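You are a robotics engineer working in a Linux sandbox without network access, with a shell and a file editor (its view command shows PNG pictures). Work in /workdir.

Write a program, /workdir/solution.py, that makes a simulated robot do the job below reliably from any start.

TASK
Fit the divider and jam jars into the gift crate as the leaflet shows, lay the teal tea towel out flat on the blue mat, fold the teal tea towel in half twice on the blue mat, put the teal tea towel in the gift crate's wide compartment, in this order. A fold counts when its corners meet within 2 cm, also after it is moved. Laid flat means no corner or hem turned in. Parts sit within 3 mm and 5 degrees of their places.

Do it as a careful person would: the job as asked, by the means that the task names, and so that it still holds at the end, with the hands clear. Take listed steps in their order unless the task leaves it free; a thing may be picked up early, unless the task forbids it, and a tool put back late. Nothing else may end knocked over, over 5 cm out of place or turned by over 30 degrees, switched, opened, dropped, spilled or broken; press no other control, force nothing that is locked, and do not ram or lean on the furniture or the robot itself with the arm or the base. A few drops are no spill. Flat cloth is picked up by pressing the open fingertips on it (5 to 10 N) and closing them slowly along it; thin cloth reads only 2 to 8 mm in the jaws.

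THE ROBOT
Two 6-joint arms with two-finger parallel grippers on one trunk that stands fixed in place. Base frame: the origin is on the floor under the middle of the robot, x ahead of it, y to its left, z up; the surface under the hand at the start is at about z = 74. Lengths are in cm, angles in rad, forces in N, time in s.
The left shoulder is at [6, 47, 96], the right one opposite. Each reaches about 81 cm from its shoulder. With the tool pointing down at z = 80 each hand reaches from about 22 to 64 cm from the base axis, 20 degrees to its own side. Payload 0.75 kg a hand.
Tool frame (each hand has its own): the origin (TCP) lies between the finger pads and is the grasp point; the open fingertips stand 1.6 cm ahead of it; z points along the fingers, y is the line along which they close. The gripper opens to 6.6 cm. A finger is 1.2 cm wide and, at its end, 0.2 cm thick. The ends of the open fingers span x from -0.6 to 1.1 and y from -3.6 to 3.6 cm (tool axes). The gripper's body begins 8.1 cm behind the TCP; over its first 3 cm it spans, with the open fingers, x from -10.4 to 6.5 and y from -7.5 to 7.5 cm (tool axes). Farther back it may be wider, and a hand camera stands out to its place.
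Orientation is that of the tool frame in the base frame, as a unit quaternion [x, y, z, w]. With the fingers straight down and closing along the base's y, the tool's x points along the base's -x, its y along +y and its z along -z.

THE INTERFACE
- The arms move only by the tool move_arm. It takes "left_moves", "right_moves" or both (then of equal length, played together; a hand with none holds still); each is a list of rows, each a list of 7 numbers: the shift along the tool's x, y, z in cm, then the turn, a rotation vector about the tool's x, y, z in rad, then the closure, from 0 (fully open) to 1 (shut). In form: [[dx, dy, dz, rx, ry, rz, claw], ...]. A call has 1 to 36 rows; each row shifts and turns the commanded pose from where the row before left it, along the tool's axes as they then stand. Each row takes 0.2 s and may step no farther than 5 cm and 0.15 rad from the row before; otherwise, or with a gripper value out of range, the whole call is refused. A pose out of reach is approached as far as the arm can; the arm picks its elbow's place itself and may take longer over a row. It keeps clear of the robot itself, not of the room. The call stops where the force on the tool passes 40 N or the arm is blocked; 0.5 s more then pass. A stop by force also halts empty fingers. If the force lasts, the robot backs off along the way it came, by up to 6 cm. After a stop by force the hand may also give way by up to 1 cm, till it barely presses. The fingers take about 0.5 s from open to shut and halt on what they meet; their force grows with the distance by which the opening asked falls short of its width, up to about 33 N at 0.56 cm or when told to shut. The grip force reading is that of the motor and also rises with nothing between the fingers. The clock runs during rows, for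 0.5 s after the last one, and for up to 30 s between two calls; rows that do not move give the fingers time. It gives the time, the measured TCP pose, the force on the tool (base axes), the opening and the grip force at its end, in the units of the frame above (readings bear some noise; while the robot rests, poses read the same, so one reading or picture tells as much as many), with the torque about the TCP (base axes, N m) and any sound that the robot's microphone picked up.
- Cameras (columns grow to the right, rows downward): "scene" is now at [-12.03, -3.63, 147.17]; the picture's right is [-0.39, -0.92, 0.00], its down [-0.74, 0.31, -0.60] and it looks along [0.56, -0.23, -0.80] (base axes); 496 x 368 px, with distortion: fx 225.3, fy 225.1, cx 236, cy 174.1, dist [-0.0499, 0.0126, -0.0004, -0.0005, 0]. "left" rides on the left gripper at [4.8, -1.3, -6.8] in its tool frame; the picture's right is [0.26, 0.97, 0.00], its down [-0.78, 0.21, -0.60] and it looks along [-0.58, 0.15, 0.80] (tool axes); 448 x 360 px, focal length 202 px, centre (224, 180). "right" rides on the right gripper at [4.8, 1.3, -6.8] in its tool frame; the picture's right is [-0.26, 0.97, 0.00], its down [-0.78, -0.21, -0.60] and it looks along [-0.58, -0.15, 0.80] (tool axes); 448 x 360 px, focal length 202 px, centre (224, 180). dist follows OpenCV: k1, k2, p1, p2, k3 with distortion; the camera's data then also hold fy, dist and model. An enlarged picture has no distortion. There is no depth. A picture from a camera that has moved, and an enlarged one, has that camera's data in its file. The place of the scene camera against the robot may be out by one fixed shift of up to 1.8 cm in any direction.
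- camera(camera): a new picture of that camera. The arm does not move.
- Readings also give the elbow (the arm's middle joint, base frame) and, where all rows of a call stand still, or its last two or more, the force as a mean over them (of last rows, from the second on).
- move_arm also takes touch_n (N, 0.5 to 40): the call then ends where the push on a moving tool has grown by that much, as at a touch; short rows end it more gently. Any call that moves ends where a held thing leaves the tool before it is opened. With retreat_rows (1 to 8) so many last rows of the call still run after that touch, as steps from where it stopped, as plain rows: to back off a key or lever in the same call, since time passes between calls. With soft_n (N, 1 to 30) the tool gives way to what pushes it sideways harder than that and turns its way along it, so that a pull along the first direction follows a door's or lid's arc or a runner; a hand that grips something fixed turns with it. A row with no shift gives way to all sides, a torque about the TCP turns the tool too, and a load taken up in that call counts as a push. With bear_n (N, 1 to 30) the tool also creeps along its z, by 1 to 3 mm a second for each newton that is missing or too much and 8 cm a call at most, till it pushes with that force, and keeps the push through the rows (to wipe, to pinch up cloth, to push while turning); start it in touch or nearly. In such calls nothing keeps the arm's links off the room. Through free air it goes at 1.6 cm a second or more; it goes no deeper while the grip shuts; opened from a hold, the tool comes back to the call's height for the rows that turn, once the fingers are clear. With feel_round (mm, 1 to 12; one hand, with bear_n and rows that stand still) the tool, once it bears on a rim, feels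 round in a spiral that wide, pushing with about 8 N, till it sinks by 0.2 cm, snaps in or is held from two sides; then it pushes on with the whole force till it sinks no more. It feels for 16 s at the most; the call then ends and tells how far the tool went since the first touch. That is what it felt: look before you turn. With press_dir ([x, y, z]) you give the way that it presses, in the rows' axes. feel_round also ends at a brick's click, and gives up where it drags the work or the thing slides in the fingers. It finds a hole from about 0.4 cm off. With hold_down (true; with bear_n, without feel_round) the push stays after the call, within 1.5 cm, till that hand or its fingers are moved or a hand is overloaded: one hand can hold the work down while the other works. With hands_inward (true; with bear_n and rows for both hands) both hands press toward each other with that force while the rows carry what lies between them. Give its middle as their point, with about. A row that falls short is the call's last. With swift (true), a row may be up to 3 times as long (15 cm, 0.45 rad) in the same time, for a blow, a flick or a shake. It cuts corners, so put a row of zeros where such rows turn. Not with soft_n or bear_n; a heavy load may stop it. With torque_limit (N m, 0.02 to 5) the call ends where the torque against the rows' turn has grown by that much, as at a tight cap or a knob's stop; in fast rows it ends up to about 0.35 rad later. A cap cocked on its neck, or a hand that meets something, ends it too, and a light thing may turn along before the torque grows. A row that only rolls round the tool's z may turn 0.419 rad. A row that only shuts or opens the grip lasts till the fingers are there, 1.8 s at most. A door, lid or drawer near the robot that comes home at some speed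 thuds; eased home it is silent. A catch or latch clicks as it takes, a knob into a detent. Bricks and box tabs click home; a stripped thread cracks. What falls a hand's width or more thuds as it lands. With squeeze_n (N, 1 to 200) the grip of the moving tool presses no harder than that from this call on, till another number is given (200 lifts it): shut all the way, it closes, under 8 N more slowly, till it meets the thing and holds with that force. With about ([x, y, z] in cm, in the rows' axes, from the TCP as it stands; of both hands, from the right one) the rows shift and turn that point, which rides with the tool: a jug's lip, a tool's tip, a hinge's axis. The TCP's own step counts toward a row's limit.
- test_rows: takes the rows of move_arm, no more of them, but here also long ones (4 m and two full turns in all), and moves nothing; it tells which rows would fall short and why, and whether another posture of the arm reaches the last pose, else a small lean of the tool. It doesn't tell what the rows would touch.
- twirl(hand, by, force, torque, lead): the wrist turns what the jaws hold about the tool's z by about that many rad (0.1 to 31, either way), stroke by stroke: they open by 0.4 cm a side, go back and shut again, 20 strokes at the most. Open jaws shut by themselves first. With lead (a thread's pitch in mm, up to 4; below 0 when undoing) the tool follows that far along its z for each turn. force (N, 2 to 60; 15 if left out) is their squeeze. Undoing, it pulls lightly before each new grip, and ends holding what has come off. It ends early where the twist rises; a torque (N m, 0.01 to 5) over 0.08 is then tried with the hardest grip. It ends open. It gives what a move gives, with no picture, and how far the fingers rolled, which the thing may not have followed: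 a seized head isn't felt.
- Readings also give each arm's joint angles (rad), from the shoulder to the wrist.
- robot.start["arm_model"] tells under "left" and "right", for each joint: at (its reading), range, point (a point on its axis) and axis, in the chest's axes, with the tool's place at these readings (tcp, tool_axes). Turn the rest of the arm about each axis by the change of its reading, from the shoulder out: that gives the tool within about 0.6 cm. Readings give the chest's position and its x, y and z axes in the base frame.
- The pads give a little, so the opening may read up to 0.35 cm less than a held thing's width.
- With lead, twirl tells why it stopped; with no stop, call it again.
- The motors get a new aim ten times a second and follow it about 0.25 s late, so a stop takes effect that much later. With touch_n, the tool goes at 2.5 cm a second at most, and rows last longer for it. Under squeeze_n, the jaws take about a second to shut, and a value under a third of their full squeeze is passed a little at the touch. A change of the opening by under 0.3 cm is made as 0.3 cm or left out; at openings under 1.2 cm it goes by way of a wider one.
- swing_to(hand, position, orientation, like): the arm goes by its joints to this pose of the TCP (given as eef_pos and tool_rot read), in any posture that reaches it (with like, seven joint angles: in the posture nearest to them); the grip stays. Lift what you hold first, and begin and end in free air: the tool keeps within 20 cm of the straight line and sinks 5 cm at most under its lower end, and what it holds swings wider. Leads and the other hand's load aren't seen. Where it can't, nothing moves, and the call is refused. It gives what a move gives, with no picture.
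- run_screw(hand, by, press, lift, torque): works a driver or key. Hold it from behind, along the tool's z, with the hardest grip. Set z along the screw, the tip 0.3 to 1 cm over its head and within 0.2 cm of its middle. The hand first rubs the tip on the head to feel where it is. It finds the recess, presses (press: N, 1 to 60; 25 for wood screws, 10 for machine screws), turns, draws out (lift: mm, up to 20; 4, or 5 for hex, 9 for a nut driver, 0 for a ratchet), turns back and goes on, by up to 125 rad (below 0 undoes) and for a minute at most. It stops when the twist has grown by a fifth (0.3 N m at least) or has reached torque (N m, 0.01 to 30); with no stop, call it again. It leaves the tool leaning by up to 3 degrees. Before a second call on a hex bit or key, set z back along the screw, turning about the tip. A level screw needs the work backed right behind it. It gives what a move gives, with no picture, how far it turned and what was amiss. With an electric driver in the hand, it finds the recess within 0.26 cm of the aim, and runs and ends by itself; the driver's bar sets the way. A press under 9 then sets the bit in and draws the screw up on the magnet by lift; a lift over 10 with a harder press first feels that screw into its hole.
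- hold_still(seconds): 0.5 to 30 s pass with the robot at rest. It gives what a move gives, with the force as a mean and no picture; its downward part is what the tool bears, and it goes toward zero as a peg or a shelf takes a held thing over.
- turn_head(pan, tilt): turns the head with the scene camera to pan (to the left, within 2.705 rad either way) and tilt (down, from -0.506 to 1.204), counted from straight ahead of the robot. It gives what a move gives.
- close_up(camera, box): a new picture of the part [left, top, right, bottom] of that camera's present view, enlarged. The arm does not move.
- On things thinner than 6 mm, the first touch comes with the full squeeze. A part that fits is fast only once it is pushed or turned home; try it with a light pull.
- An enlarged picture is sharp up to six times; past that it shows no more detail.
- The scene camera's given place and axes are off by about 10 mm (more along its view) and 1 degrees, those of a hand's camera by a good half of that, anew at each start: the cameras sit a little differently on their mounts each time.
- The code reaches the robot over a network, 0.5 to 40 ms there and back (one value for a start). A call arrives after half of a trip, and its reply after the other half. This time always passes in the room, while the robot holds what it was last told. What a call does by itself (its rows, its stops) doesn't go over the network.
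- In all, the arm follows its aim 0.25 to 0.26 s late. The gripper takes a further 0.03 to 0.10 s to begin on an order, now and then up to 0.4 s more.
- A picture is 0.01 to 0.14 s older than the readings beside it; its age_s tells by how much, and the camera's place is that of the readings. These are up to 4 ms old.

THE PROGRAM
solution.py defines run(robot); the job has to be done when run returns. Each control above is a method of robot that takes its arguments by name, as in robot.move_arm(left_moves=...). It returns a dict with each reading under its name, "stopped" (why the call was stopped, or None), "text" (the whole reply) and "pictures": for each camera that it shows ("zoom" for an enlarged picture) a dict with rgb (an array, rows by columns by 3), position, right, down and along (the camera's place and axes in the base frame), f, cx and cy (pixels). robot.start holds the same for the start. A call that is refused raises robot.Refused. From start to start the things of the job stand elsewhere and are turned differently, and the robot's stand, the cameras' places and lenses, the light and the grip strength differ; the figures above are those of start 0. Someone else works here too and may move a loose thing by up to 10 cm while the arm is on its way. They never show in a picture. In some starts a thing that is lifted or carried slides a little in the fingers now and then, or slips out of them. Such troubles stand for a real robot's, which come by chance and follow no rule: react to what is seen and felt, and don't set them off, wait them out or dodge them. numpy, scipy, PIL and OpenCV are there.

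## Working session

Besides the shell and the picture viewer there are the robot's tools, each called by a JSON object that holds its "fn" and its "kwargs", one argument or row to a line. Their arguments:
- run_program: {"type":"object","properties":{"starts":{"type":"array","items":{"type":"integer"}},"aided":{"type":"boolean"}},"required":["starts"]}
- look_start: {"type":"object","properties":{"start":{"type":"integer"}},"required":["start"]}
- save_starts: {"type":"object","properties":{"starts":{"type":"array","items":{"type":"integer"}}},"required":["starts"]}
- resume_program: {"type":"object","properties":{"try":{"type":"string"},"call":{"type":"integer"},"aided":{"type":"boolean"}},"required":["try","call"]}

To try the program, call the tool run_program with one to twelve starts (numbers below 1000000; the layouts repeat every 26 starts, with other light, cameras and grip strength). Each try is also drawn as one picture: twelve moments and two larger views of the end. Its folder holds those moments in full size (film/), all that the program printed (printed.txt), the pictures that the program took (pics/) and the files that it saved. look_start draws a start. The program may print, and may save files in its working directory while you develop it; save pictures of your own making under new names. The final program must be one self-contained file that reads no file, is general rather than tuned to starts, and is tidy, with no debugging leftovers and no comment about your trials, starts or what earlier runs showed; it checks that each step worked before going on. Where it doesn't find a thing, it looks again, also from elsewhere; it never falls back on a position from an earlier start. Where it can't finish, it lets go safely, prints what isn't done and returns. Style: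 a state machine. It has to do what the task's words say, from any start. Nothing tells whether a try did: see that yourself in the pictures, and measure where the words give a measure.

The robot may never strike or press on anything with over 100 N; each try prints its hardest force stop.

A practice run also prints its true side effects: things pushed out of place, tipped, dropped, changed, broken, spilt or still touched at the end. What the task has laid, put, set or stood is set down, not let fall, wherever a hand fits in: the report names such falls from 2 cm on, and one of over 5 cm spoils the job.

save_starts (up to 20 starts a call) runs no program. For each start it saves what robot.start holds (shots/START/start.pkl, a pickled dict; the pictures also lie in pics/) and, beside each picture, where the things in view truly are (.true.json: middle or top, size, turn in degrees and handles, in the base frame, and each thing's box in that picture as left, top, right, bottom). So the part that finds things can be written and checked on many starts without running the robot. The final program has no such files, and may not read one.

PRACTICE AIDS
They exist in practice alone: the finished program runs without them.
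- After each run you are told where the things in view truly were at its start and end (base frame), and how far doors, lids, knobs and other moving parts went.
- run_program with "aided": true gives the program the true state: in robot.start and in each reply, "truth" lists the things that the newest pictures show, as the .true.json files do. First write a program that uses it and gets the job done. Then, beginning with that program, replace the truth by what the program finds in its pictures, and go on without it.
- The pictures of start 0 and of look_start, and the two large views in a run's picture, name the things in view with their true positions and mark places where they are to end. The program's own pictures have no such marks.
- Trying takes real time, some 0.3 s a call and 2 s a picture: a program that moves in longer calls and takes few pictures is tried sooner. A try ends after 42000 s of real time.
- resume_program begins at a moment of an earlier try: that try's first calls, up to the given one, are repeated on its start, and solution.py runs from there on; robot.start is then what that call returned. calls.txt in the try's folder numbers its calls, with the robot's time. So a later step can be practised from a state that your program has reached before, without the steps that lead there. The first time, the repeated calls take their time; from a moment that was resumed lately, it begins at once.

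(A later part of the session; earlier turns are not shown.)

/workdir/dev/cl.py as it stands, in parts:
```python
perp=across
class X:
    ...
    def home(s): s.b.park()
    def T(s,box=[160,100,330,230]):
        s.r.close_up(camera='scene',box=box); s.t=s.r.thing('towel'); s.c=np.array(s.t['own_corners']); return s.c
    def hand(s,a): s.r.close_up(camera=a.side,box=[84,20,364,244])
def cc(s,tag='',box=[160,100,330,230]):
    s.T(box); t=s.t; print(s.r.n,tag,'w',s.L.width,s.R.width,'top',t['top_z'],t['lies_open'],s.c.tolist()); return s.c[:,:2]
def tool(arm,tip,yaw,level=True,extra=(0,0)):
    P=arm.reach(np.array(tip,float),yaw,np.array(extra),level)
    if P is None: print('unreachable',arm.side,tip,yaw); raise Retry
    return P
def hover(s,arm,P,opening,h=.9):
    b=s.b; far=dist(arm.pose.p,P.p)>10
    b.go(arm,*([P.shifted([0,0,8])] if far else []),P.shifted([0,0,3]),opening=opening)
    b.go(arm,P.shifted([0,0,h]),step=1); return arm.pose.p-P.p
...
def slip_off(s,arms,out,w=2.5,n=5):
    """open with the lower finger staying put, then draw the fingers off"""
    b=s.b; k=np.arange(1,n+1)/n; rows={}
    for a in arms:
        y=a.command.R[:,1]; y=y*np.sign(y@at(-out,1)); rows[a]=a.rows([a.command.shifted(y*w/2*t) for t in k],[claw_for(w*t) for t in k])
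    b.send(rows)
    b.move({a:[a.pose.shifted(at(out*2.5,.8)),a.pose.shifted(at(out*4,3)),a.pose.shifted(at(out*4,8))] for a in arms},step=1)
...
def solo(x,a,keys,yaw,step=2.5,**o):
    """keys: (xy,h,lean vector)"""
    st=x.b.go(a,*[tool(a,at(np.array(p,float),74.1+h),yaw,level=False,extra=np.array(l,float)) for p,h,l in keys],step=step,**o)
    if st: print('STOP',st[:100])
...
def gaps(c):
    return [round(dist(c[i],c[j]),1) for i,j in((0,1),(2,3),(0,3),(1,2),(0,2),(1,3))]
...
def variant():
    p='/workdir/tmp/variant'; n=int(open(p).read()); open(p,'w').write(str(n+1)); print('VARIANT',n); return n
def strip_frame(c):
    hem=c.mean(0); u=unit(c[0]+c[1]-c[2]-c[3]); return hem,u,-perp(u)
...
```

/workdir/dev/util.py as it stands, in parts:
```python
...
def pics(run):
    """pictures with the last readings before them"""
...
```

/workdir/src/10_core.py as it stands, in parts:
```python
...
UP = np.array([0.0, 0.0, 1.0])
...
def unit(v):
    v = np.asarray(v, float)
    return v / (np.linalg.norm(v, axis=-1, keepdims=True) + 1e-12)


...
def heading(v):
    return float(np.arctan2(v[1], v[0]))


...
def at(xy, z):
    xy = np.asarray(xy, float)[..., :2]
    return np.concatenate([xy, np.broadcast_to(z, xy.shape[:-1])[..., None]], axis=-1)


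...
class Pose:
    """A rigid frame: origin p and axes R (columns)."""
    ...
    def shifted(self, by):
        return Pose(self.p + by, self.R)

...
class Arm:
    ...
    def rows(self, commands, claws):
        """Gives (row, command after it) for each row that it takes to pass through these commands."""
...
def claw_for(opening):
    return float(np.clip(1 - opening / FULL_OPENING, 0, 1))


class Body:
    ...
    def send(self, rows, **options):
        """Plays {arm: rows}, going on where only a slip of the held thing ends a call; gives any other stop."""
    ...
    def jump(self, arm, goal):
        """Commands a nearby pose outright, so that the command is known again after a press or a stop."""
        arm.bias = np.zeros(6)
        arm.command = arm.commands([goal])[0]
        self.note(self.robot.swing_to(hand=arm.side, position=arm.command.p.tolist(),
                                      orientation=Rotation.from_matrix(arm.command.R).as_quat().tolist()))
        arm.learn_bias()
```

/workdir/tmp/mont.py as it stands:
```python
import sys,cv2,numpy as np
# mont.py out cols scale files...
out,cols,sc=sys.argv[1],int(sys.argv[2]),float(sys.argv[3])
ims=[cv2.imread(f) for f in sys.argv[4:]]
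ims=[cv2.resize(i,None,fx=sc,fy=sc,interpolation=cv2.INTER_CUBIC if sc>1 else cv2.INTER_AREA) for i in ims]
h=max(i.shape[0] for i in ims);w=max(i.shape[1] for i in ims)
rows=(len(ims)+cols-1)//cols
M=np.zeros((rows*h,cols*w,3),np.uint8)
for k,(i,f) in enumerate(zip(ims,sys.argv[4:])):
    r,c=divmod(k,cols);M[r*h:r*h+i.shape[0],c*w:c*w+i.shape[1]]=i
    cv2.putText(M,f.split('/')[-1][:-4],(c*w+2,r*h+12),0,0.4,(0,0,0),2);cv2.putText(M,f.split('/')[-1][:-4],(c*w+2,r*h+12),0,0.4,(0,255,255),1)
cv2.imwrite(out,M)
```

```bash
cd /workdir && cat dev/logwrap.py dev/cl.py dev/mk.sh dev/e38.py dev/m.py
```

```text
import pickle as _pk, time as _tm
np.set_printoptions(precision=2, suppress=True, linewidth=170)
class _Log:
    def __init__(s, robot):
        s.r = robot; s.start = robot.start; s.Refused = robot.Refused; s.f = open('log.pkl', 'wb'); s.n = 0
        s.truth = robot.start.get('truth')
        _pk.dump(('start', {}, s.strip(robot.start), 0), s.f)
    def strip(s, r):
        r = dict(r); r['pictures'] = {c: {k: v for k, v in p.items() if k != 'rgb'} for c, p in r.get('pictures', {}).items()}; return r
    def __getattr__(s, name):
        def f(**k):
            t = _tm.time(); s.n += 1; r = getattr(s.r, name)(**k); s.truth = r.get('truth')
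            _pk.dump((name, k, s.strip(r), _tm.time() - t), s.f); s.f.flush(); return r
        return f
    def thing(s, name):
        return next((t for t in s.truth or [] if name in t['name']), None)
perp=across
class X:
    def __init__(s,robot):
        s.r=_Log(robot); s.b=Rig(s.r); s.L,s.R=s.b.arms
        s.L.offsets=np.radians([-0.42,0.06,-0.12,1.51,0.02,1.34]); s.L.base=np.array([-.05,-.08,-.08])
        s.R.offsets=np.radians([-0.02,0.08,-0.07,-0.2,1.18,2.02]); s.R.base=np.array([.36,.09,-.07]); s.b.note(s.b.reply)
        for a in s.b.arms: a.claw=claw_for(a.width) if a.width>1 else 1.; s.b.jump(a,a.pose)
    def home(s): s.b.park()
    def T(s,box=[160,100,330,230]):
        s.r.close_up(camera='scene',box=box); s.t=s.r.thing('towel'); s.c=np.array(s.t['own_corners']); return s.c
    def hand(s,a): s.r.close_up(camera=a.side,box=[84,20,364,244])
def cc(s,tag='',box=[160,100,330,230]):
    s.T(box); t=s.t; print(s.r.n,tag,'w',s.L.width,s.R.width,'top',t['top_z'],t['lies_open'],s.c.tolist()); return s.c[:,:2]
def tool(arm,tip,yaw,level=True,extra=(0,0)):
    P=arm.reach(np.array(tip,float),yaw,np.array(extra),level)
    if P is None: print('unreachable',arm.side,tip,yaw); raise Retry
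    return P
def hover(s,arm,P,opening,h=.9):
    b=s.b; far=dist(arm.pose.p,P.p)>10
    b.go(arm,*([P.shifted([0,0,8])] if far else []),P.shifted([0,0,3]),opening=opening)
    b.go(arm,P.shifted([0,0,h]),step=1); return arm.pose.p-P.p
def cpinch(s,arm,C,d,yaw,w=4,inset=1.4,force=5,travel=None,roll=.015,n=12,lift=2):
    travel=w if travel is None else travel
    G=C+d*(inset+travel); Q=tool(arm,at(G,74.1),yaw,extra=d*roll)
    yo=Q.R[:,1]*np.sign(Q.R[:,1]@at(d,0))
    P=Q.shifted(at(-d*travel,0)+yo*w/2); e=hover(s,arm,P,w)
    k=np.r_[np.zeros(7),np.arange(1,n+1)/n,1,1]
    st=s.b.press(arm,force,[at(Q.p-P.p,0)*t for t in k],w*(1-k)); e1=arm.pose.p-Q.p
    s.b.jump(arm,Q.shifted([0,0,lift])); print(' pinch',arm.side,arm.width,e,e1,arm.pose.p-Q.p,st or '')
    if arm.width<.1: raise Retry
    return G
def smooth(s,arm,out,w=4.5,force=3,n=12,up=5):
    k=np.r_[np.zeros(5),np.arange(1,n+1)/n,1]; p0=arm.pose
    st=s.b.press(arm,force,[at(out,0)*w/2*t for t in k],w*k); e=arm.pose.p-p0.p-at(out,0)*w/2
    s.b.jump(arm,arm.pose.shifted([0,0,up])); print(' smooth',arm.side,e,st or '')
def pair(s,keys,span,ya,step=2.5):
    """keys: (x,y,h,angle of the line R->L); ya: tool yaws relative to that line"""
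    ro={a:[tool(a,at(np.array([x,y])+sg*span/2*along(t),74.1+h),t+ya[a],level=h<3) for x,y,h,t in keys] for a,sg in((s.L,1),(s.R,-1))}
    st=s.b.move(ro,step=step)
    if st: print('STOP',st[:100])
def release(s,outs,w=5,n=8,up=5):
    b=s.b; k=np.arange(1,n+1)/n
    b.send({a:a.rows([a.command.shifted(at(o,0)*w/2*t) for t in k],[claw_for(w*t) for t in k]) for a,o in outs.items()})
    b.move({a:[a.pose.shifted(at(o*.5,1.5)),a.pose.shifted(at(o*.5,up))] for a,o in outs.items()},step=1)
def pair(s,keys,span,ya,step=2.5,lean=.7):
    """keys: (x,y,h,angle of the line R->L,hang 0..1)"""
    ro={a:[tool(a,at(np.array([x,y])+sg*span/2*along(t),74.1+h),t+ya[a]*(1-u),level=h<3,extra=-sg*along(t)*lean*u) for x,y,h,t,u in keys] for a,sg in((s.L,1),(s.R,-1))}
    st=s.b.move(ro,step=step)
    if st: print('STOP',st[:100])
def gather(s,arm,xy,yaw,w=5,force=5,n=14,lift=0,shift=(0,0),w1=0):
    """xy: where the lowest edge of the fingertips bears"""
    Q=tool(arm,at(xy,74.1),yaw); ex=Q.R[:,0]; lo=np.interp(ex[2],[-.06,.06],[1.1,-.6])
    Q=tool(arm,at(xy,74.1)-ex*lo,yaw); e=hover(s,arm,Q,w)
    k=np.r_[np.zeros(7),np.arange(1,n+1)/n,1,1]
    st=s.b.press(arm,force,[at(shift,0)*t for t in k],w+(w1-w)*k); e1=arm.pose.p-Q.p
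    s.b.jump(arm,arm.pose.shifted([0,0,1.2+lift])); print(' gather',arm.side,arm.width,e,e1,round(ex[2],2),st or '')
    return Q
def pr(s,keys,span,step=2.5,**o):
    """keys: (x,y,h,angle of the line R->L,roll: tips trail toward -x of the pair, inward lean)"""
    ro={}
    for a,sg in((s.L,1),(s.R,-1)):
        ro[a]=[tool(a,at(np.array([x,y])+sg*span/2*along(t),74.1+h),t+s.ya[a],level=True,extra=perp(along(t))*roll) for x,y,h,t,roll in keys]
    st=s.b.move(ro,step=step,**o)
    if st: print('STOP',st[:100])
def slip_off(s,arms,out,w=2.5,n=5):
    """open with the lower finger staying put, then draw the fingers off"""
    b=s.b; k=np.arange(1,n+1)/n; rows={}
    for a in arms:
        y=a.command.R[:,1]; y=y*np.sign(y@at(-out,1)); rows[a]=a.rows([a.command.shifted(y*w/2*t) for t in k],[claw_for(w*t) for t in k])
    b.send(rows)
    b.move({a:[a.pose.shifted(at(out*2.5,.8)),a.pose.shifted(at(out*4,3)),a.pose.shifted(at(out*4,8))] for a in arms},step=1)
def midfold(x,far,near,pf,pn,w,Y,xh,half,W=[150,20,370,220],ff=5,fn=5):
    L,R=x.L,x.R; b=x.b; d=unit(pf-pn); yaw=heading(d); c0=x.T()[:,:2]; u=perp(d)
    gather(x,far,pf,yaw,w,ff); c=x.T()[:,:2]; x.hand(far); print('  along',(c-c0)@u,'across',(c-c0)@d)
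    x.adj(c,c0) if hasattr(x,'adj') else 0
    gather(x,near,pn,yaw,w,fn); c=x.T()[:,:2]; x.hand(near); print('  along',(c-c0)@u,'across',(c-c0)@d)
    t=heading(L.tip-R.tip); x.ya={a:wrap(yaw-t) for a in (L,R)}; span=dist(L.tip[:2],R.tip[:2])+.3; mid=(L.tip+R.tip)[:2]/2; H=np.pi/2; h=half-w/2
    print('span',span)
    pr(x,[(*mid,h*.5,t,0),(*(mid*.7+.3*np.array([xh,Y])),h+2,.8*t+.2*H,0),(xh,Y,h+3,H,0),(xh-5,Y,h+2,H,0)],span); cc(x,'hang',W)
    pr(x,[(xh-3,Y,h,H,0),(xh+4,Y,h-4,H,.1),(xh+h*.6,Y,h*.5,H,.3),(xh+h-2,Y,3,H,.5),(xh+h,Y,.8,H,.5)],span,step=1.5); cc(x,'down')
    slip_off(x,(L,R),along(0)); x.home(); return cc(x,'rel')
def solo(x,a,keys,yaw,step=2.5,**o):
    """keys: (xy,h,lean vector)"""
    st=x.b.go(a,*[tool(a,at(np.array(p,float),74.1+h),yaw,level=False,extra=np.array(l,float)) for p,h,l in keys],step=step,**o)
    if st: print('STOP',st[:100])
def profile(L,slack=10,roll=.5):
    """(distance before the end, height, roll)"""
    T=L-2+slack
    return [(T,L+1,0),(T-slack,L-2,.1*roll),((L-2)*.5,(L-2)*.5+.3,.6*roll),(2,2.5,roll),(0,.8,roll)]
def gaps(c):
    return [round(dist(c[i],c[j]),1) for i,j in((0,1),(2,3),(0,3),(1,2),(0,2),(1,3))]
def fold1(x,inset=1.5,w=5,xe=49,Y=-7,W=[150,20,370,220]):
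    b=x.b; L,R=b.arms
    c=cc(x); pl=(c[0]+c[1])/2; pr_=(c[2]+c[3])/2; d=unit(pl-pr_); t=heading(d); u=perp(d)
    gather(x,R,pr_+inset*d,t,w,5); c1=x.T()[:,:2]; x.hand(R); print('  moved',(c1-c)@u,(c1-c)@d)
    pl=(c1[0]+c1[1])/2
    gather(x,L,pl-inset*d,t-np.pi,w,5); c1=x.T()[:,:2]; x.hand(L); print('  moved',(c1-c)@u,(c1-c)@d)
    t=heading(L.tip-R.tip); x.ya={R:0,L:-np.pi}; span=dist(L.tip[:2],R.tip[:2])+.3; mid=(L.tip+R.tip)[:2]/2; H=np.pi/2; h=14.5
    P=profile(h)
    pr(x,[(*mid,h*.5,t,0),(*mid,h+3,t,0),(xe-P[0][0],Y,h+3,H,0)],span); cc(x,'hang',W)
    pr(x,[(xe-s,Y,z,H,r) for s,z,r in P],span,step=1.5); cc(x,'down')
    slip_off(x,(L,R),along(0)); x.home(); c=cc(x,'rel'); print(gaps(c)); return c
def fold2(x,inset=4.5,w=5,force=7,pre=None,lay=-np.pi/2,end=(42,-18),W=[150,20,370,220],slack=10):
    b=x.b; L,R=b.arms
    c=cc(x); hem=c.mean(0); u=unit(c[0]+c[1]-c[2]-c[3]); d=-perp(u); yaw=heading(d); m=hem+inset*d
    if pre:
        gather(x,R,hem+pre*d,yaw,w,force); c1=x.T()[:,:2]; print('  moved',(c1-c)@u,(c1-c)@d)
        x.hand(R); b.grip([R],w,4); b.go(R,R.pose.shifted([0,0,4])); cc(x,"pre")
    gather(x,R,m,yaw,w,force); c1=x.T()[:,:2]; x.hand(R); print('  moved',(c1-c)@u,(c1-c)@d)
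    Z=(0,0); v=along(lay); P=profile(20.5,slack); end=np.array(end,float)
    solo(x,R,[(m,8,Z)],yaw,1.5); cc(x,'8',W)
    y2=lay+np.pi/2
    solo(x,R,[(m,24,Z)],yaw,1.5); solo(x,R,[(end-v*P[0][0],24,Z)],y2); cc(x,'24',W)
    solo(x,R,[(end-v*s,z,-v*r) for s,z,r in P],y2,1.5); cc(x,'down')
    slip_off(x,(R,),v); x.home(); c=cc(x,'rel'); print(gaps(c)); return c
def variant():
    p='/workdir/tmp/variant'; n=int(open(p).read()); open(p,'w').write(str(n+1)); print('VARIANT',n); return n
def strip_frame(c):
    hem=c.mean(0); u=unit(c[0]+c[1]-c[2]-c[3]); return hem,u,-perp(u)
def hang_lay(x,m,yaw,lay=-np.pi/2,end=(40,-22),slack=10,L=20.5,W=[150,20,370,220]):
    R=x.R; Z=(0,0); v=along(lay); P=profile(L,slack); end=np.array(end,float); y2=lay+np.pi/2
    solo(x,R,[(m,24,Z)],yaw,1.5); solo(x,R,[(end-v*P[0][0],24,Z)],y2); cc(x,'24',W)
    solo(x,R,[(end-v*s,z,-v*r) for s,z,r in P],y2,1.5)
    slip_off(x,(R,),v); x.home(); c=cc(x,'rel'); print(gaps(c)); return c
def lower_pose(arm,xy,v,yaw,roll,w,h=0.):
    """tool whose outer (lower) fingertip is at xy, h above the mat, leaning toward v"""
    P=tool(arm,at(xy,74.1+h),yaw,level=True,extra=v*roll); y=P.R[:,1]*np.sign(P.R[:,1]@at(v,1))
    P=tool(arm,at(xy,74.1+h)+y*w/2,yaw,level=True,extra=v*roll)
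    low=min(0,P.R[2,0]*1.1,-P.R[2,0]*.6)
    return P.shifted([0,0,-low+.2*np.sin(roll)]),y
def scoop(x,arm,E,v,yaw,roll=.6,w=5,depth=2.,force=2,back=1.5,trace=None,n=8):
    b=x.b; P,y=lower_pose(arm,E-v*back,v,yaw,roll,w); e=hover(x,arm,P,w,.7)
    path=[np.zeros(3)]*5+[at(v*(back+depth)*t,0) for t in np.arange(1,n+1)/n]
    if trace is not None:
        m=int(np.linalg.norm(trace)/.6); path+=[path[-1]+at(trace*t,0) for t in np.arange(1,m+1)/m]
    st=b.press(arm,force,path,[w]*len(path)); e1=arm.pose.p-P.p-path[-1]; x.hand(arm)
    k=np.arange(1,7)/6
    b.send({arm:arm.rows([arm.command.shifted(-y*w/2*t+UP*.25) for t in k]+[arm.command.shifted(-y*w/2+UP*.25)]*2,[claw_for(w*(1-t)) for t in k]+[1,1])})
    b.jump(arm,arm.pose.shifted([0,0,1.5])); print(' scoop',arm.side,arm.width,e,e1,st or '')
def hang_lay(x,m,yaw,lay=-np.pi/2,end=(40,-25),slack=5,L=20.5,drag=12,hd=1.5,roll=.6,W=[150,20,370,220]):
    R=x.R; Z=(0,0); v=along(lay); P=profile(L,slack,roll); end=np.array(end,float); y2=lay+np.pi/2; e0=end-v*drag
    solo(x,R,[(m,L+3.5,Z)],yaw,1.5); solo(x,R,[(e0-v*P[0][0],L+3.5,Z)],y2); cc(x,'24',W)
    solo(x,R,[(e0-v*s,max(z,hd),-v*r) for s,z,r in P],y2,1.5); print(gaps(cc(x,'down')))
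    solo(x,R,[(end,hd,-v*roll),(end,.8,-v*roll)],y2,1.5); print(gaps(cc(x,'dragged')))
    slip_off(x,(R,),v); x.home(); c=cc(x,'rel'); print(gaps(c)); return c
class Bar:
    def __init__(s,x,stretch=.2):
        s.x=x; L,R=x.L,x.R; s.t=heading(L.tip-R.tip); s.mid=(L.tip+R.tip)/2; F=Pose(s.mid,rot_z(s.t)); s.rel={}
        for a,sg in((L,1),(R,-1)):
            P=F.inv()@a.pose; s.rel[a]=P.shifted([sg*stretch/2,0,-(a.tip[2]-s.mid[2])])
    def go(s,keys,step=2.5):
        """keys: (xy,h,angle,roll: tips toward the left of R->L)"""
        ro={a:[Pose(at(np.array(p,float),74.1+h),rot_z(t)@turn([r,0,0]))@P for p,h,t,r in keys] for a,P in s.rel.items()}
        m={a.side:[round(a.margin(P),2) for P in r] for a,r in ro.items()}
        if min(min(v) for v in m.values())<0: print('margins',m); raise Retry
        st=s.x.b.move(ro,step=step)
        if st: print('STOP',st[:100])
def gather(s,arm,xy,yaw,w=5,force=5,n=14,lift=0,shift=(0,0),w1=0,extra=(0,0),h=.9):
    """xy: where the lowest edge of the fingertips bears"""
    Q=tool(arm,at(xy,74.1),yaw,extra=extra); ex=Q.R[:,0]; lo=np.interp(ex[2],[-.06,.06],[1.1,-.6])
    Q=tool(arm,at(xy,74.1)-ex*lo,yaw,extra=extra); e=hover(s,arm,Q,w,h)
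    k=np.r_[np.zeros(7),np.arange(1,n+1)/n,1,1]
    st=s.b.press(arm,force,[at(shift,0)*t for t in k],w+(w1-w)*k); e1=arm.pose.p-Q.p
    s.b.jump(arm,arm.pose.shifted([0,0,1.2+lift])); print(' gather',arm.side,arm.width,e,e1,round(ex[2],2),st or '')
    return Q
def fold2(x,ic=14.5,ih=2,lift=2,W=[150,20,370,220]):
    b=x.b; L,R=b.arms
    c=x.T()[:,:2]; hem,u,d=strip_frame(c); yaw=heading(d)
    def g(a,p,w,f,**k):
        gather(x,a,p,yaw,w,f,**k); c1=x.T()[:,:2]; print('  moved',(c1-c)@u,(c1-c)@d)
        if 'w1' in k: b.go(a,a.pose.shifted([0,0,4]))
    g(R,hem+ic*d,6.6,3,w1=2.); g(R,hem+ic*d,6.6,2,lift=lift); x.hand(R)
    P=tool(L,at(hem+ih*d,80),yaw,extra=d*.5); b.go(L,P.shifted(at(u*22,8)),P.shifted(at(u*12,0)),P,opening=6.6)
    g(L,hem+ih*d,6.6,2,extra=d*.5); x.hand(L)
    if min(L.width,R.width)<.28: return
    return fold2b(x)
def fold2b(x,W=[150,20,370,220],H=2.1):
    b=x.b; L,R=b.arms
    B=Bar(x); t=B.t; t=H+wrap(t-H); m=B.mid[:2]; h=18.5; P=profile(h,5); e=np.array([33,-10.]); v=along(H-np.pi/2)
    B.go([(m,10,t,0),((34,-6),h+3,t,0),((33,-6),h+3,(t+H)/2,-.1),((38,-7),h+3,H,-.3),(e+v*P[0][0],h+2,H,-.5)]); cc(x,'hang',W)
    B.go([(e+v*s,z,H,-.3-.2*s/P[0][0]) for s,z,r in P],1.5); print(gaps(cc(x,'down')))
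    slip_off(x,(L,R),-v); b.move({a:[a.pose.shifted([0,sg*12,4])] for a,sg in((L,1),(R,-1))}); x.home(); c=cc(x,'rel'); print(gaps(c)); return c
def epinch(s,arm,E,d,yaw,w=5,deep=3,force=3,roll=.03,n=12,lift=1.5):
    """E: point on the edge, d: inward; the inner finger stays `deep` inside while the outer one sweeps in"""
    Q=tool(arm,at(E+d*deep,74.1),yaw,extra=d*roll); yo=Q.R[:,1]*np.sign(Q.R[:,1]@at(d,0))
    P=Q.shifted(at(-d*w,0)+yo*w/2); e=hover(s,arm,P,w)
    k=np.r_[np.zeros(7),np.arange(1,n+1)/n,1,1]
    st=s.b.press(arm,force,[at(Q.p-P.p,0)*t for t in k],w*(1-k)); e1=arm.pose.p-Q.p
    s.b.jump(arm,Q.shifted([0,0,lift])); print(' pinch',arm.side,arm.width,e,e1,st or '')
    return E+d*deep
def flip(x,kind,W=[150,20,370,220],yf=-22):
    b=x.b; L,R=b.arms; Z=(0,0)
    c=cc(x); hem,u,d=strip_frame(c); C=(c[2]+c[3])/2
    if kind=='diag': din=unit(u+d); G=epinch(x,R,C,din,heading(din)-np.pi/2,w=5,deep=3.5); off=(2.5,2.5)
    else: G=epinch(x,R,C+d*kind[0],u,heading(d),w=5,deep=kind[1]); off=(kind[1],kind[0])
    yaw=R.yaw; cc(x,'held'); x.hand(R)
    solo(x,R,[(G+u*1,8,Z),((G[0],yf),23,Z)],yaw,1.5); c=cc(x,'up',W)
    T=(c[0]+c[1])/2; F=np.array([G[0],yf]); u=unit(T+off[1]*d-F); d=-perp(u); T=T+off[1]*d-off[0]*u
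    if kind=='diag': yaw=heading(unit(d-u))+np.pi/2
    solo(x,R,[(F+u*2,20,Z),((F+T)/2,13,-u*.15),(T-u*2,4,-u*.3),(T,1.2,-u*.3)],yaw,1.5); print(gaps(cc(x,'down'))); x.hand(R)
    slip_off(x,(R,),u); x.home(); c=cc(x,'rel'); print(gaps(c)); return c
#!/bin/bash
cd /workdir; cat src/[0-8]*.py dev/logwrap.py dev/cl.py dev/$1.py > solution.py
def run(robot):
    x=X(robot); V=variant(); flip(x,[(3.5,2.5),'diag'][V])
import sys,subprocess,glob; sys.path.insert(0,'/workdir/dev')
from util import *
# m.py cams cols scale [run] [a b]
cams=sys.argv[1].split(','); run=sys.argv[4] if len(sys.argv)>4 and sys.argv[4]!='-' else sorted(glob.glob('/workdir/runs/*'))[-1]
ps=[p for p in pics(run) if p['cam'] in cams or 'all' in cams]
if len(sys.argv)>5: ps=ps[slice(*[int(v) if v else None for v in sys.argv[5].split(':')])]
subprocess.run(['python3','/workdir/tmp/mont.py','/workdir/tmp/m.png',sys.argv[2],sys.argv[3]]+[p['file'] for p in ps])
```

View /workdir/start0/pics/000_scene.png

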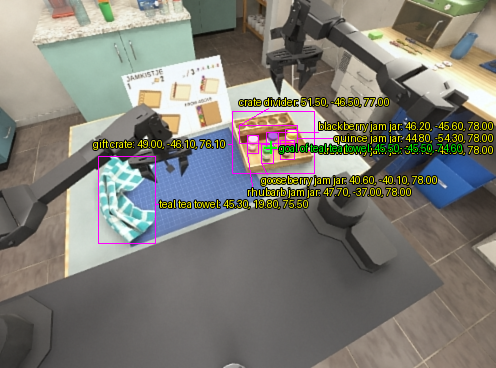

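```bash
cd /workdir && cat dev/util.py && cat runs/060_start0/printed.txt | head -40 && ls runs/060_start0 runs/060_start0/pics | head -60; cat shots/0/pics/*scene*.true.json | head -c 3500
```

```text
import pickle,json,glob,os,numpy as np,cv2
from scipy.spatial.transform import Rotation as Rot
np.set_printoptions(precision=2,suppress=True,linewidth=170)
def readlog(run):
    f=open(run+'/log.pkl','rb');L=[]
    while True:
        try:L.append(pickle.load(f))
        except Exception:break
    return L
def loadpic(f):
    p=json.load(open(f[:-4]+'.json'))
    p={k:(np.array(v,float) if isinstance(v,list) else v) for k,v in p.items()}
    p['rgb']=cv2.imread(f)[:,:,::-1].copy();return p
def pics(run):
    """pictures with the last readings before them"""
    L=readlog(run);fs=[f for f in sorted(glob.glob(run+'/pics/*.png'),key=lambda f:int(os.path.basename(f).split('_')[0])) if not os.path.basename(f).startswith('000')]
    out=[];last=L[0][2];i=len(fs)-sum(1 for l in L[1:] if l[2].get('pictures'))
    for n,k,r,t in L[1:]:
        if 'right_eef_pos' in r:last=r
        if r.get('pictures'):
            p=loadpic(fs[i]);p['file']=fs[i];p['state']=last;p['cam']=k.get('camera');p['truth']=r.get('truth');i+=1;out.append(p)
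    return out
VARIANT 0
3  w 2.48 2.45 top 75.6 0.5 [[30.5, 18.1, 74.1], [30.5, 18.3, 74.4], [30.3, -26.8, 74.2], [30.5, -27.4, 74.1]]
 pinch right 0.18 [-0.03 -0.    0.9 ] [-0.21 -0.38  0.15] 
8 held w 2.48 0.18 top 77.1 0.51 [[30.4, 17.7, 74.1], [30.4, 17.9, 74.4], [30.4, -25.3, 77.1], [30.1, -27.1, 74.1]]
11 up w 2.48 0.18 top 98.7 0.41 [[30.8, 14.3, 74.1], [28.9, 11.3, 74.1], [30.4, -22.3, 98.7], [26.4, -30.4, 74.1]]
13 down w 2.48 0.18 top 77.9 0.35 [[30.8, 14.3, 74.1], [28.8, 11.3, 74.1], [29.8, 10.6, 76.2], [22.4, -14.7, 74.1]]
[3.6, 26.4, 30.2, 1.2, 3.8, 26.8]
18 rel w 2.48 2.45 top 77.7 0.35 [[30.8, 13.6, 74.1], [28.9, 10.6, 74.1], [30.5, 11.5, 74.4], [22.4, -14.7, 74.1]]
[3.6, 27.4, 29.5, 1.8, 2.1, 26.1]
runs/060_start0:
calls.txt
film
film.png
log.pkl
pics
printed.txt
solution.py

runs/060_start0/pics:
122_zoom.json
122_zoom.png
125_zoom.json
125_zoom.png
131_zoom.json
131_zoom.png
132_zoom.json
132_zoom.png
134_zoom.json
134_zoom.png
137_zoom.json
137_zoom.png
138_zoom.json
138_zoom.png
142_zoom.json
142_zoom.png
{"time_s": 0.0, "things": [{"name": "crate divider", "centre": [51.5, -46.5, 77.0], "size": [1.2, 26.8, 4.8], "yaw": 170.0, "tilt": 0, "foot_top_z": [74.6, 79.4], "box": [239, 125, 297, 143]}, {"name": "strawberry jam jar", "centre": [39.1, -49.0, 78.0], "size": [4.6, 4.6, 6.8], "yaw": 170.0, "tilt": 0, "foot_top_z": [74.6, 81.4], "box": [280, 140, 294, 159]}, {"name": "quince jam jar", "centre": [44.8, -54.3, 78.0], "size": [4.6, 4.6, 6.8], "yaw": 170.0, "tilt": 0, "foot_top_z": [74.6, 81.4], "box": [285, 129, 297, 145]}, {"name": "gooseberry jam jar", "centre": [40.6, -40.1, 78.0], "size": [4.6, 4.6, 6.8], "yaw": 170.0, "tilt": 0, "foot_top_z": [74.6, 81.4], "box": [261, 144, 273, 163]}, {"name": "rhubarb jam jar", "centre": [47.7, -37.0, 78.0], "size":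 [4.6, 4.6, 6.8], "yaw": 170.0, "tilt": 0, "foot_top_z": [74.6, 81.4], "box": [247, 135, 258, 153]}, {"name": "blackberry jam jar", "centre": [46.2, -45.6, 78.0], "size": [4.6, 4.6, 6.8], "yaw": 170.0, "tilt": 0, "foot_top_z": [74.6, 81.4], "box": [266, 132, 278, 149]}, {"name": "teal tea towel", "centre": [45.3, 19.8, 75.5], "corners": [[25.1, 19.1, 75.4], [27.9, 12.3, 75.8], [56.1, 5.2, 74.1], [67.8, 21.8, 74.1]], "top_z": 79.4, "own_corners": [[56.1, 5.2, 74.1], [66.2, 19.0, 74.1], [25.9, 18.1, 74.1], [34.6, 8.8, 74.1]], "lies_open": 0.37, "box": [98, 156, 155, 243]}, {"name": "blue mat", "top": [45.0, -7.0, 74.0], "size": [52.0, 42.0], "yaw": -90.0}, {"name": "gift crate's wide compartment", "top": [45.5, -45.5, 74.6], "size": [21.0, 27.0], "yaw": 170.0}, {"name": "gift crate", "centre": [49.0, -46.1, 76.1], "size": [29.5, 28.4, 4.2], "yaw": 170.0, "tilt": 0, "foot_top_z": [74.0, 78.2], "box": [232, 111, 314, 173]}]}
```

```bash
cd /workdir && cat >> dev/cl.py <<'EOF'
def epinch(s,arm,E,d,yaw,w=5,deep=3,force=5,dh=.35,n=14,lift=1.5,wmin=1.5):
    """E: point on the edge, d: inward; the inner finger stays `deep` inside, dh above the outer one, which sweeps in"""
    def pose(o):
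        r=np.arcsin(dh/max(o,wmin)); return tool(arm,at(E+d*(deep-o/2*np.cos(r)),74.1+o/2*np.sin(r)),yaw,extra=d*r)
    P=pose(w); e=hover(s,arm,P,w); ws=w*(1-np.r_[np.zeros(7),np.arange(1,n+1)/n,1,1]); c0=arm.command
    cm=[Pose(c0.p+Q.p-P.p,Q.R@P.R.T@c0.R) for Q in map(pose,ws)]
    st=s.b.send({arm:arm.rows(cm,[claw_for(o) for o in ws])},bear_n=force,press_dir=(c0.R.T@-UP).tolist()); Q=pose(0); e1=arm.pose.p-Q.p
    s.b.jump(arm,Q.shifted([0,0,lift])); print(' pinch',arm.side,arm.width,e,e1,st or '')
    return E+d*deep
EOF
cat > dev/e39.py <<'EOF'
def run(robot):
    x=X(robot); V=variant(); L,R=x.L,x.R; Z=(0,0)
    c=cc(x); hem,u,d=strip_frame(c)
    for a,C,din,(f,dh) in zip((R,L),((c[2]+c[3])/2,(c[0]+c[1])/2),(u,-u),[((5,.35),(8,.25)),((8,.4),(5,.5)),((3,.4),(10,.15))][V]):
        print('f,dh',f,dh); G=epinch(x,a,C+d*3.5,din,heading(d),force=f,dh=dh); x.hand(a)
        solo(x,a,[(G+din*2,6,Z)],heading(d),1.5); cc(x)
    x.hand(L); x.hand(R)
EOF
bash dev/mk.sh e39; echo 0 > tmp/variant
```

```text
(no output)
```

{"fn": "resume_program", "kwargs": {
  "try": "runs/056_start0",
  "call": 98,
  "aided": true
}}

```text
start 0: the program ran to its end; ended at 175 s after 19 calls; force stops 0; side effects: jc towel is still touched; picture: runs/061_start0/film.png
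truly, at the start (base frame, cm): crate divider middle [51.5, -46.5, 77.0], turned 170.0 degrees; strawberry jam jar middle [39.1, -49.0, 78.0], turned 170.0 degrees; quince jam jar middle [44.8, -54.3, 78.0], turned 170.0 degrees; gooseberry jam jar middle [40.6, -40.1, 78.0], turned 170.0 degrees; rhubarb jam jar middle [47.7, -37.0, 78.0], turned 170.0 degrees; blackberry jam jar middle [46.2, -45.6, 78.0], turned 170.0 degrees; teal tea towel middle [45.3, 19.8, 75.5], its own corners [[56.1, 5.2, 74.1], [66.2, 19.0, 74.1], [25.9, 18.1, 74.1], [34.6, 8.8, 74.1]], 37% lying open; blue mat top [45.0, -7.0, 74.0], turned -90.0 degrees; gift crate's wide compartment top [45.5, -45.5, 74.6], turned 170.0 degrees; gift crate middle [49.0, -46.1, 76.1], turned 170.0 degrees
truly, at the end (base frame, cm): crate divider middle [51.5, -46.5, 77.0], turned 170.0 degrees; strawberry jam jar middle [39.1, -49.0, 78.0], turned 170.0 degrees; quince jam jar middle [44.8, -54.3, 78.0], turned 170.0 degrees; gooseberry jam jar middle [40.6, -40.1, 78.0], turned 170.0 degrees; rhubarb jam jar middle [47.7, -37.0, 78.0], turned 170.0 degrees; blackberry jam jar middle [46.2, -45.6, 78.0], turned 170.0 degrees; teal tea towel middle [37.5, -3.7, 75.3], its own corners [[31.6, 14.8, 79.7], [31.6, 13.7, 80.5], [30.4, -22.4, 80.2], [30.5, -22.5, 80.0]], 43% lying open; blue mat top [45.0, -7.0, 74.0], turned -90.0 degrees; gift crate middle [49.0, -46.1, 76.1], turned 170.0 degrees; jam gift leaflet middle [78.0, -15.4, 87.3], turned -90.0 degrees
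VARIANT 0
3  w 2.48 2.45 top 75.6 0.5 [[30.5, 18.1, 74.1], [30.5, 18.3, 74.4], [30.3, -26.8, 74.2], [30.5, -27.4, 74.1]]
f,dh 5 0.35
 pinch right 0.25 [-0.    0.    0.85] [-0.23 -0.12  0.11] 
10  w 2.48 0.25 top 80.8 0.47 [[30.4, 17.7, 74.1], [30.4, 17.9, 74.4], [30.3, -22.1, 80.2], [30.5, -22.3, 80.0]]
f,dh 8 0.25
 pinch left 0.32 [-0.09 -0.01  0.79] [0.05 0.17 0.36] 
17  w 0.32 0.25 top 81.8 0.43 [[31.6, 14.8, 79.7], [31.6, 13.7, 80.5], [30.4, -22.4, 80.2], [30.5, -22.5, 80.0]]
```

{"fn": "resume_program", "kwargs": {
  "try": "runs/056_start0",
  "call": 98,
  "aided": true
}}

```text
start 0: the program ran to its end; ended at 175 s after 19 calls; force stops 0; side effects: jc towel is still touched; picture: runs/062_start0/film.png
truly, at the start (base frame, cm): crate divider middle [51.5, -46.5, 77.0], turned 170.0 degrees; strawberry jam jar middle [39.1, -49.0, 78.0], turned 170.0 degrees; quince jam jar middle [44.8, -54.3, 78.0], turned 170.0 degrees; gooseberry jam jar middle [40.6, -40.1, 78.0], turned 170.0 degrees; rhubarb jam jar middle [47.7, -37.0, 78.0], turned 170.0 degrees; blackberry jam jar middle [46.2, -45.6, 78.0], turned 170.0 degrees; teal tea towel middle [45.3, 19.8, 75.5], its own corners [[56.1, 5.2, 74.1], [66.2, 19.0, 74.1], [25.9, 18.1, 74.1], [34.6, 8.8, 74.1]], 37% lying open; blue mat top [45.0, -7.0, 74.0], turned -90.0 degrees; gift crate's wide compartment top [45.5, -45.5, 74.6], turned 170.0 degrees; gift crate middle [49.0, -46.1, 76.1], turned 170.0 degrees
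truly, at the end (base frame, cm): crate divider middle [51.5, -46.5, 77.0], turned 170.0 degrees; strawberry jam jar middle [39.1, -49.0, 78.0], turned 170.0 degrees; quince jam jar middle [44.8, -54.3, 78.0], turned 170.0 degrees; gooseberry jam jar middle [40.6, -40.1, 78.0], turned 170.0 degrees; rhubarb jam jar middle [47.7, -37.0, 78.0], turned 170.0 degrees; blackberry jam jar middle [46.2, -45.6, 78.0], turned 170.0 degrees; teal tea towel middle [37.9, -4.5, 75.2], its own corners [[31.3, 14.3, 80.4], [30.9, 13.6, 81.2], [30.3, -22.2, 80.3], [30.6, -22.4, 80.3]], 44% lying open; blue mat top [45.0, -7.0, 74.0], turned -90.0 degrees; gift crate middle [49.0, -46.1, 76.1], turned 170.0 degrees; jam gift leaflet middle [78.0, -15.4, 87.3], turned -90.0 degrees
VARIANT 1
3  w 2.48 2.45 top 75.6 0.5 [[30.5, 18.1, 74.1], [30.5, 18.3, 74.4], [30.3, -26.8, 74.2], [30.5, -27.4, 74.1]]
f,dh 8 0.4
 pinch right 0.29 [-0.06 -0.03  0.83] [-0.2  -0.02  0.15] 
10  w 2.48 0.29 top 81.0 0.47 [[30.5, 18.1, 74.1], [30.5, 18.3, 74.4], [30.3, -22.3, 80.3], [30.6, -22.4, 80.2]]
f,dh 5 0.5
 pinch left 0.22 [-0.04 -0.02  0.82] [-0.18  0.09  0.3 ] 
17  w 0.22 0.29 top 81.2 0.44 [[31.3, 14.3, 80.3], [30.9, 13.6, 81.2], [30.3, -22.2, 80.3], [30.6, -22.4, 80.3]]
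```

```bash
cd /workdir && python3 dev/m.py left,right 4 0.7 runs/061_start0 && cp tmp/m.png tmp/a.png && python3 dev/m.py left,right 4 0.7 runs/062_start0 && python3 -c "
import cv2,numpy as np
cv2.imwrite('tmp/m.png',np.vstack([cv2.imread('tmp/a.png'),cv2.imread('tmp/m.png')]))"
```

```text
(no output)
```

View /workdir/tmp/m.png

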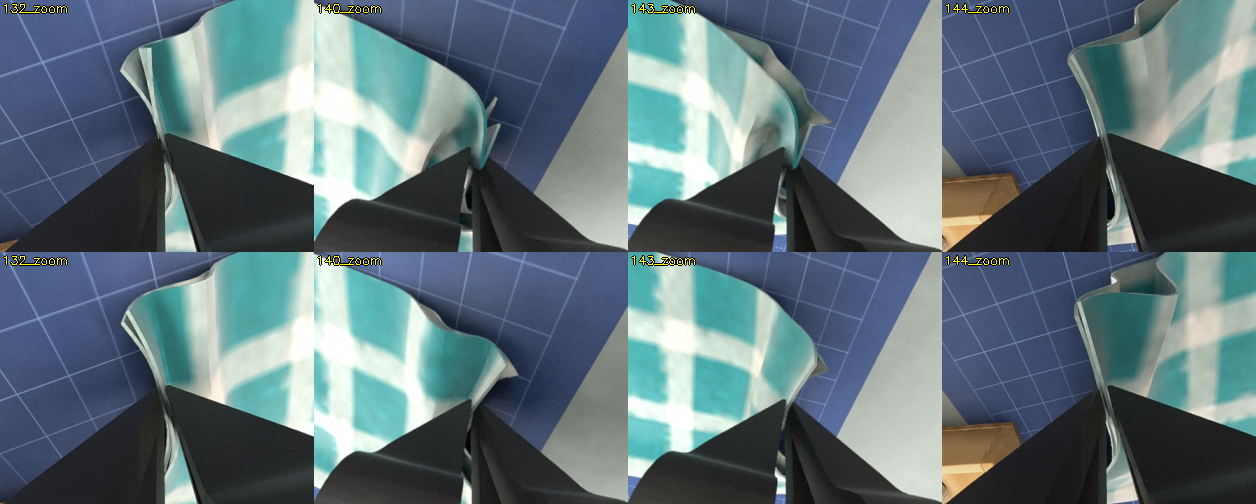

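```bash
cd /workdir && cat >> dev/cl.py <<'EOF'
def flip(x,inset=3.5,deep=3,W=[150,20,370,220],yf=-24,hh=22):
    b=x.b; L,R=b.arms; Z=(0,0)
    c=cc(x); hem,u,d=strip_frame(c); C=(c[2]+c[3])/2
    G=epinch(x,R,C+d*inset,u,heading(d),w=deep+2,deep=deep,force=8,dh=.35)
    yaw=R.yaw
    solo(x,R,[(G+u*1,8,Z),((G[0],yf),hh,Z)],yaw,1.5); c=cc(x,'up',W)
    T=(c[0]+c[1])/2; F=np.array([G[0],yf]); u=unit(T+inset*d-F); d=-perp(u); T=T+inset*d-deep*u; yaw=heading(d)
    solo(x,R,[(F+u*2,hh-3,Z),((F+T)/2,hh*.55,-u*.15)],yaw,1.5); cc(x,'mid',W)
    solo(x,R,[(T-u*2,4,-u*.3),(T,1.2,-u*.5)],yaw,1.5); print(gaps(cc(x,'down'))); x.hand(R)
    slip_off(x,(R,),u); x.home(); c=cc(x,'rel'); print(gaps(c)); return c
EOF
cat > dev/e40.py <<'EOF'
def run(robot):
    x=X(robot); V=variant(); flip(x,*[(3.5,3),(7,3)][V])
EOF
bash dev/mk.sh e40; echo 0 > tmp/variant
```

```text
(no output)
```

{"fn": "resume_program", "kwargs": {
  "try": "runs/056_start0",
  "call": 98,
  "aided": true
}}

```text
start 0: the program crashed; ended at 167 s after 11 calls; force stops 1, the hardest at 49 N; side effects: none; picture: runs/063_start0/film.png
truly, at the start (base frame, cm): crate divider middle [51.5, -46.5, 77.0], turned 170.0 degrees; strawberry jam jar middle [39.1, -49.0, 78.0], turned 170.0 degrees; quince jam jar middle [44.8, -54.3, 78.0], turned 170.0 degrees; gooseberry jam jar middle [40.6, -40.1, 78.0], turned 170.0 degrees; rhubarb jam jar middle [47.7, -37.0, 78.0], turned 170.0 degrees; blackberry jam jar middle [46.2, -45.6, 78.0], turned 170.0 degrees; teal tea towel middle [45.3, 19.8, 75.5], its own corners [[56.1, 5.2, 74.1], [66.2, 19.0, 74.1], [25.9, 18.1, 74.1], [34.6, 8.8, 74.1]], 37% lying open; blue mat top [45.0, -7.0, 74.0], turned -90.0 degrees; gift crate's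 wide compartment top [45.5, -45.5, 74.6], turned 170.0 degrees; gift crate middle [49.0, -46.1, 76.1], turned 170.0 degrees
truly, at the end (base frame, cm): crate divider middle [51.5, -46.5, 77.0], turned 170.0 degrees; strawberry jam jar middle [39.1, -49.0, 78.0], turned 170.0 degrees; gooseberry jam jar middle [40.6, -40.1, 78.0], turned 170.0 degrees; rhubarb jam jar middle [47.7, -37.0, 78.0], turned 170.0 degrees; blackberry jam jar middle [46.2, -45.6, 78.0], turned 170.0 degrees; teal tea towel middle [38.0, -5.2, 74.2], its own corners [[30.4, 17.3, 74.1], [30.3, 17.5, 74.4], [30.3, -27.6, 74.3], [30.2, -27.8, 74.1]], 50% lying open; blue mat top [45.0, -7.0, 74.0], turned -90.0 degrees; gift crate's wide compartment top [45.5, -45.5, 74.6], turned 170.0 degrees; jam gift leaflet middle [78.0, -15.4, 87.3], turned -90.0 degrees
VARIANT 0
3  w 2.48 2.45 top 75.6 0.5 [[30.5, 18.1, 74.1], [30.5, 18.3, 74.4], [30.3, -26.8, 74.2], [30.5, -27.4, 74.1]]
 pinch right 3.02 [-0.    0.01  0.87] [-0.16 -2.23  0.09] stopped in row 15 (right hand): the force on the tool passed its limit at 49 N (the readings are from after the stop); the commanded pose is now the measured one
9 up w 2.48 2.12 top 75.6 0.5 [[30.4, 17.3, 74.1], [30.3, 17.5, 74.4], [30.3, -27.6, 74.3], [30.2, -27.8, 74.1]]
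11 mid w 2.48 2.12 top 75.6 0.5 [[30.4, 17.3, 74.1], [30.3, 17.5, 74.4], [30.3, -27.6, 74.3], [30.2, -27.8, 74.1]]
unreachable right [33.85 14.4  75.3 ] 0.0013679476861818119
Traceback (most recent call last):
  File "solution.py", line 758, in run
    x=X(robot); V=variant(); flip(x,*[(3.5,3),(7,3)][V])
                             ~~~~^^^^^^^^^^^^^^^^^^^^^^^
  File "solution.py", line 755, in flip
    solo(x,R,[(T-u*2,4,-u*.3),(T,1.2,-u*.5)],yaw,1.5); print(gaps(cc(x,'down'))); x.hand(R)
    ~~~~^^^^^^^^^^^^^^^^^^^^^^^^^^^^^^^^^^^^^^^^^^^^^
  File "solution.py", line 620, in solo
    st=x.b.go(a,*[tool(a,at(np.array(p,float),74.1+h),yaw,level=False,extra=np.array(l,float)) for p,h,l in keys],step=step,**o)
                  ~~~~^^^^^^^^^^^^^^^^^^^^^^^^^^^^^^^^^^^^^^^^^^^^^^^^^^^^^^^^^^^^^^^^^^^^^^^^
  File "solution.py", line 552, in tool
    if P is None: print('unreachable',arm.side,tip,yaw); raise Retry
                                                         ^^^^^^^^^^^
<run_path>.Retry
```

{"fn": "resume_program", "kwargs": {
  "try": "runs/056_start0",
  "call": 98,
  "aided": true
}}

```text
start 0: the program ran to its end; ended at 179 s after 18 calls; force stops 0; side effects: none; picture: runs/064_start0/film.png
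truly, at the start (base frame, cm): crate divider middle [51.5, -46.5, 77.0], turned 170.0 degrees; strawberry jam jar middle [39.1, -49.0, 78.0], turned 170.0 degrees; quince jam jar middle [44.8, -54.3, 78.0], turned 170.0 degrees; gooseberry jam jar middle [40.6, -40.1, 78.0], turned 170.0 degrees; rhubarb jam jar middle [47.7, -37.0, 78.0], turned 170.0 degrees; blackberry jam jar middle [46.2, -45.6, 78.0], turned 170.0 degrees; teal tea towel middle [45.3, 19.8, 75.5], its own corners [[56.1, 5.2, 74.1], [66.2, 19.0, 74.1], [25.9, 18.1, 74.1], [34.6, 8.8, 74.1]], 37% lying open; blue mat top [45.0, -7.0, 74.0], turned -90.0 degrees; gift crate's wide compartment top [45.5, -45.5, 74.6], turned 170.0 degrees; gift crate middle [49.0, -46.1, 76.1], turned 170.0 degrees
truly, at the end (base frame, cm): crate divider middle [51.5, -46.5, 77.0], turned 170.0 degrees; strawberry jam jar middle [39.1, -49.0, 78.0], turned 170.0 degrees; quince jam jar middle [44.8, -54.3, 78.0], turned 170.0 degrees; gooseberry jam jar middle [40.6, -40.1, 78.0], turned 170.0 degrees; rhubarb jam jar middle [47.7, -37.0, 78.0], turned 170.0 degrees; blackberry jam jar middle [46.2, -45.7, 78.0], turned 170.0 degrees; teal tea towel middle [37.7, -2.8, 74.6], its own corners [[31.8, 12.4, 74.1], [30.6, 10.0, 74.3], [32.2, 8.5, 74.4], [23.0, -10.6, 74.4]], 34% lying open; blue mat top [45.0, -7.0, 74.0], turned -90.0 degrees; gift crate's wide compartment top [45.5, -45.5, 74.6], turned 170.0 degrees; gift crate middle [49.0, -46.1, 76.1], turned 170.0 degrees
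VARIANT 1
3  w 2.48 2.45 top 75.6 0.5 [[30.5, 18.1, 74.1], [30.5, 18.3, 74.4], [30.3, -26.8, 74.2], [30.5, -27.4, 74.1]]
 pinch right 0.22 [0.04 0.8  1.51] [0.15 0.03 0.24] 
9 up w 2.48 0.22 top 96.7 0.42 [[31.7, 12.5, 74.1], [30.5, 10.0, 74.2], [30.7, -24.1, 95.3], [30.5, -32.1, 74.2]]
11 mid w 2.48 0.22 top 86.9 0.4 [[31.7, 12.5, 74.1], [30.5, 10.0, 74.2], [32.2, -5.5, 84.3], [26.1, -22.3, 74.1]]
13 down w 2.48 0.22 top 77.8 0.34 [[32.0, 13.2, 74.1], [30.8, 10.8, 74.3], [32.4, 9.3, 74.5], [23.3, -10.4, 74.1]]
[2.7, 21.7, 25.2, 2.2, 3.9, 22.5]
18 rel w 2.48 2.45 top 77.5 0.34 [[31.8, 12.4, 74.1], [30.6, 10.0, 74.3], [32.2, 8.5, 74.4], [23.0, -10.6, 74.4]]
[2.7, 21.2, 24.6, 2.2, 3.9, 22.0]
```

```bash
cd /workdir && cat > dev/m2.py <<'EOF'
import sys,subprocess,glob; sys.path.insert(0,'/workdir/dev')
from util import *
# m2.py cams cols scale nruns [a:b]  -> pictures of the last n runs
cams=sys.argv[1].split(','); fs=[]
for run in sorted(glob.glob('/workdir/runs/*'))[-int(sys.argv[4]):]:
    ps=[p for p in pics(run) if p['cam'] in cams or 'all' in cams]
    if len(sys.argv)>5: ps=ps[slice(*[int(v) if v else None for v in sys.argv[5].split(':')])]
    fs+=[p['file'] for p in ps]
subprocess.run(['python3','/workdir/tmp/mont.py','/workdir/tmp/m.png',sys.argv[2],sys.argv[3]]+fs)
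EOF
python3 dev/m2.py scene 4 0.75 2 1:
```

```text
(no output)
```

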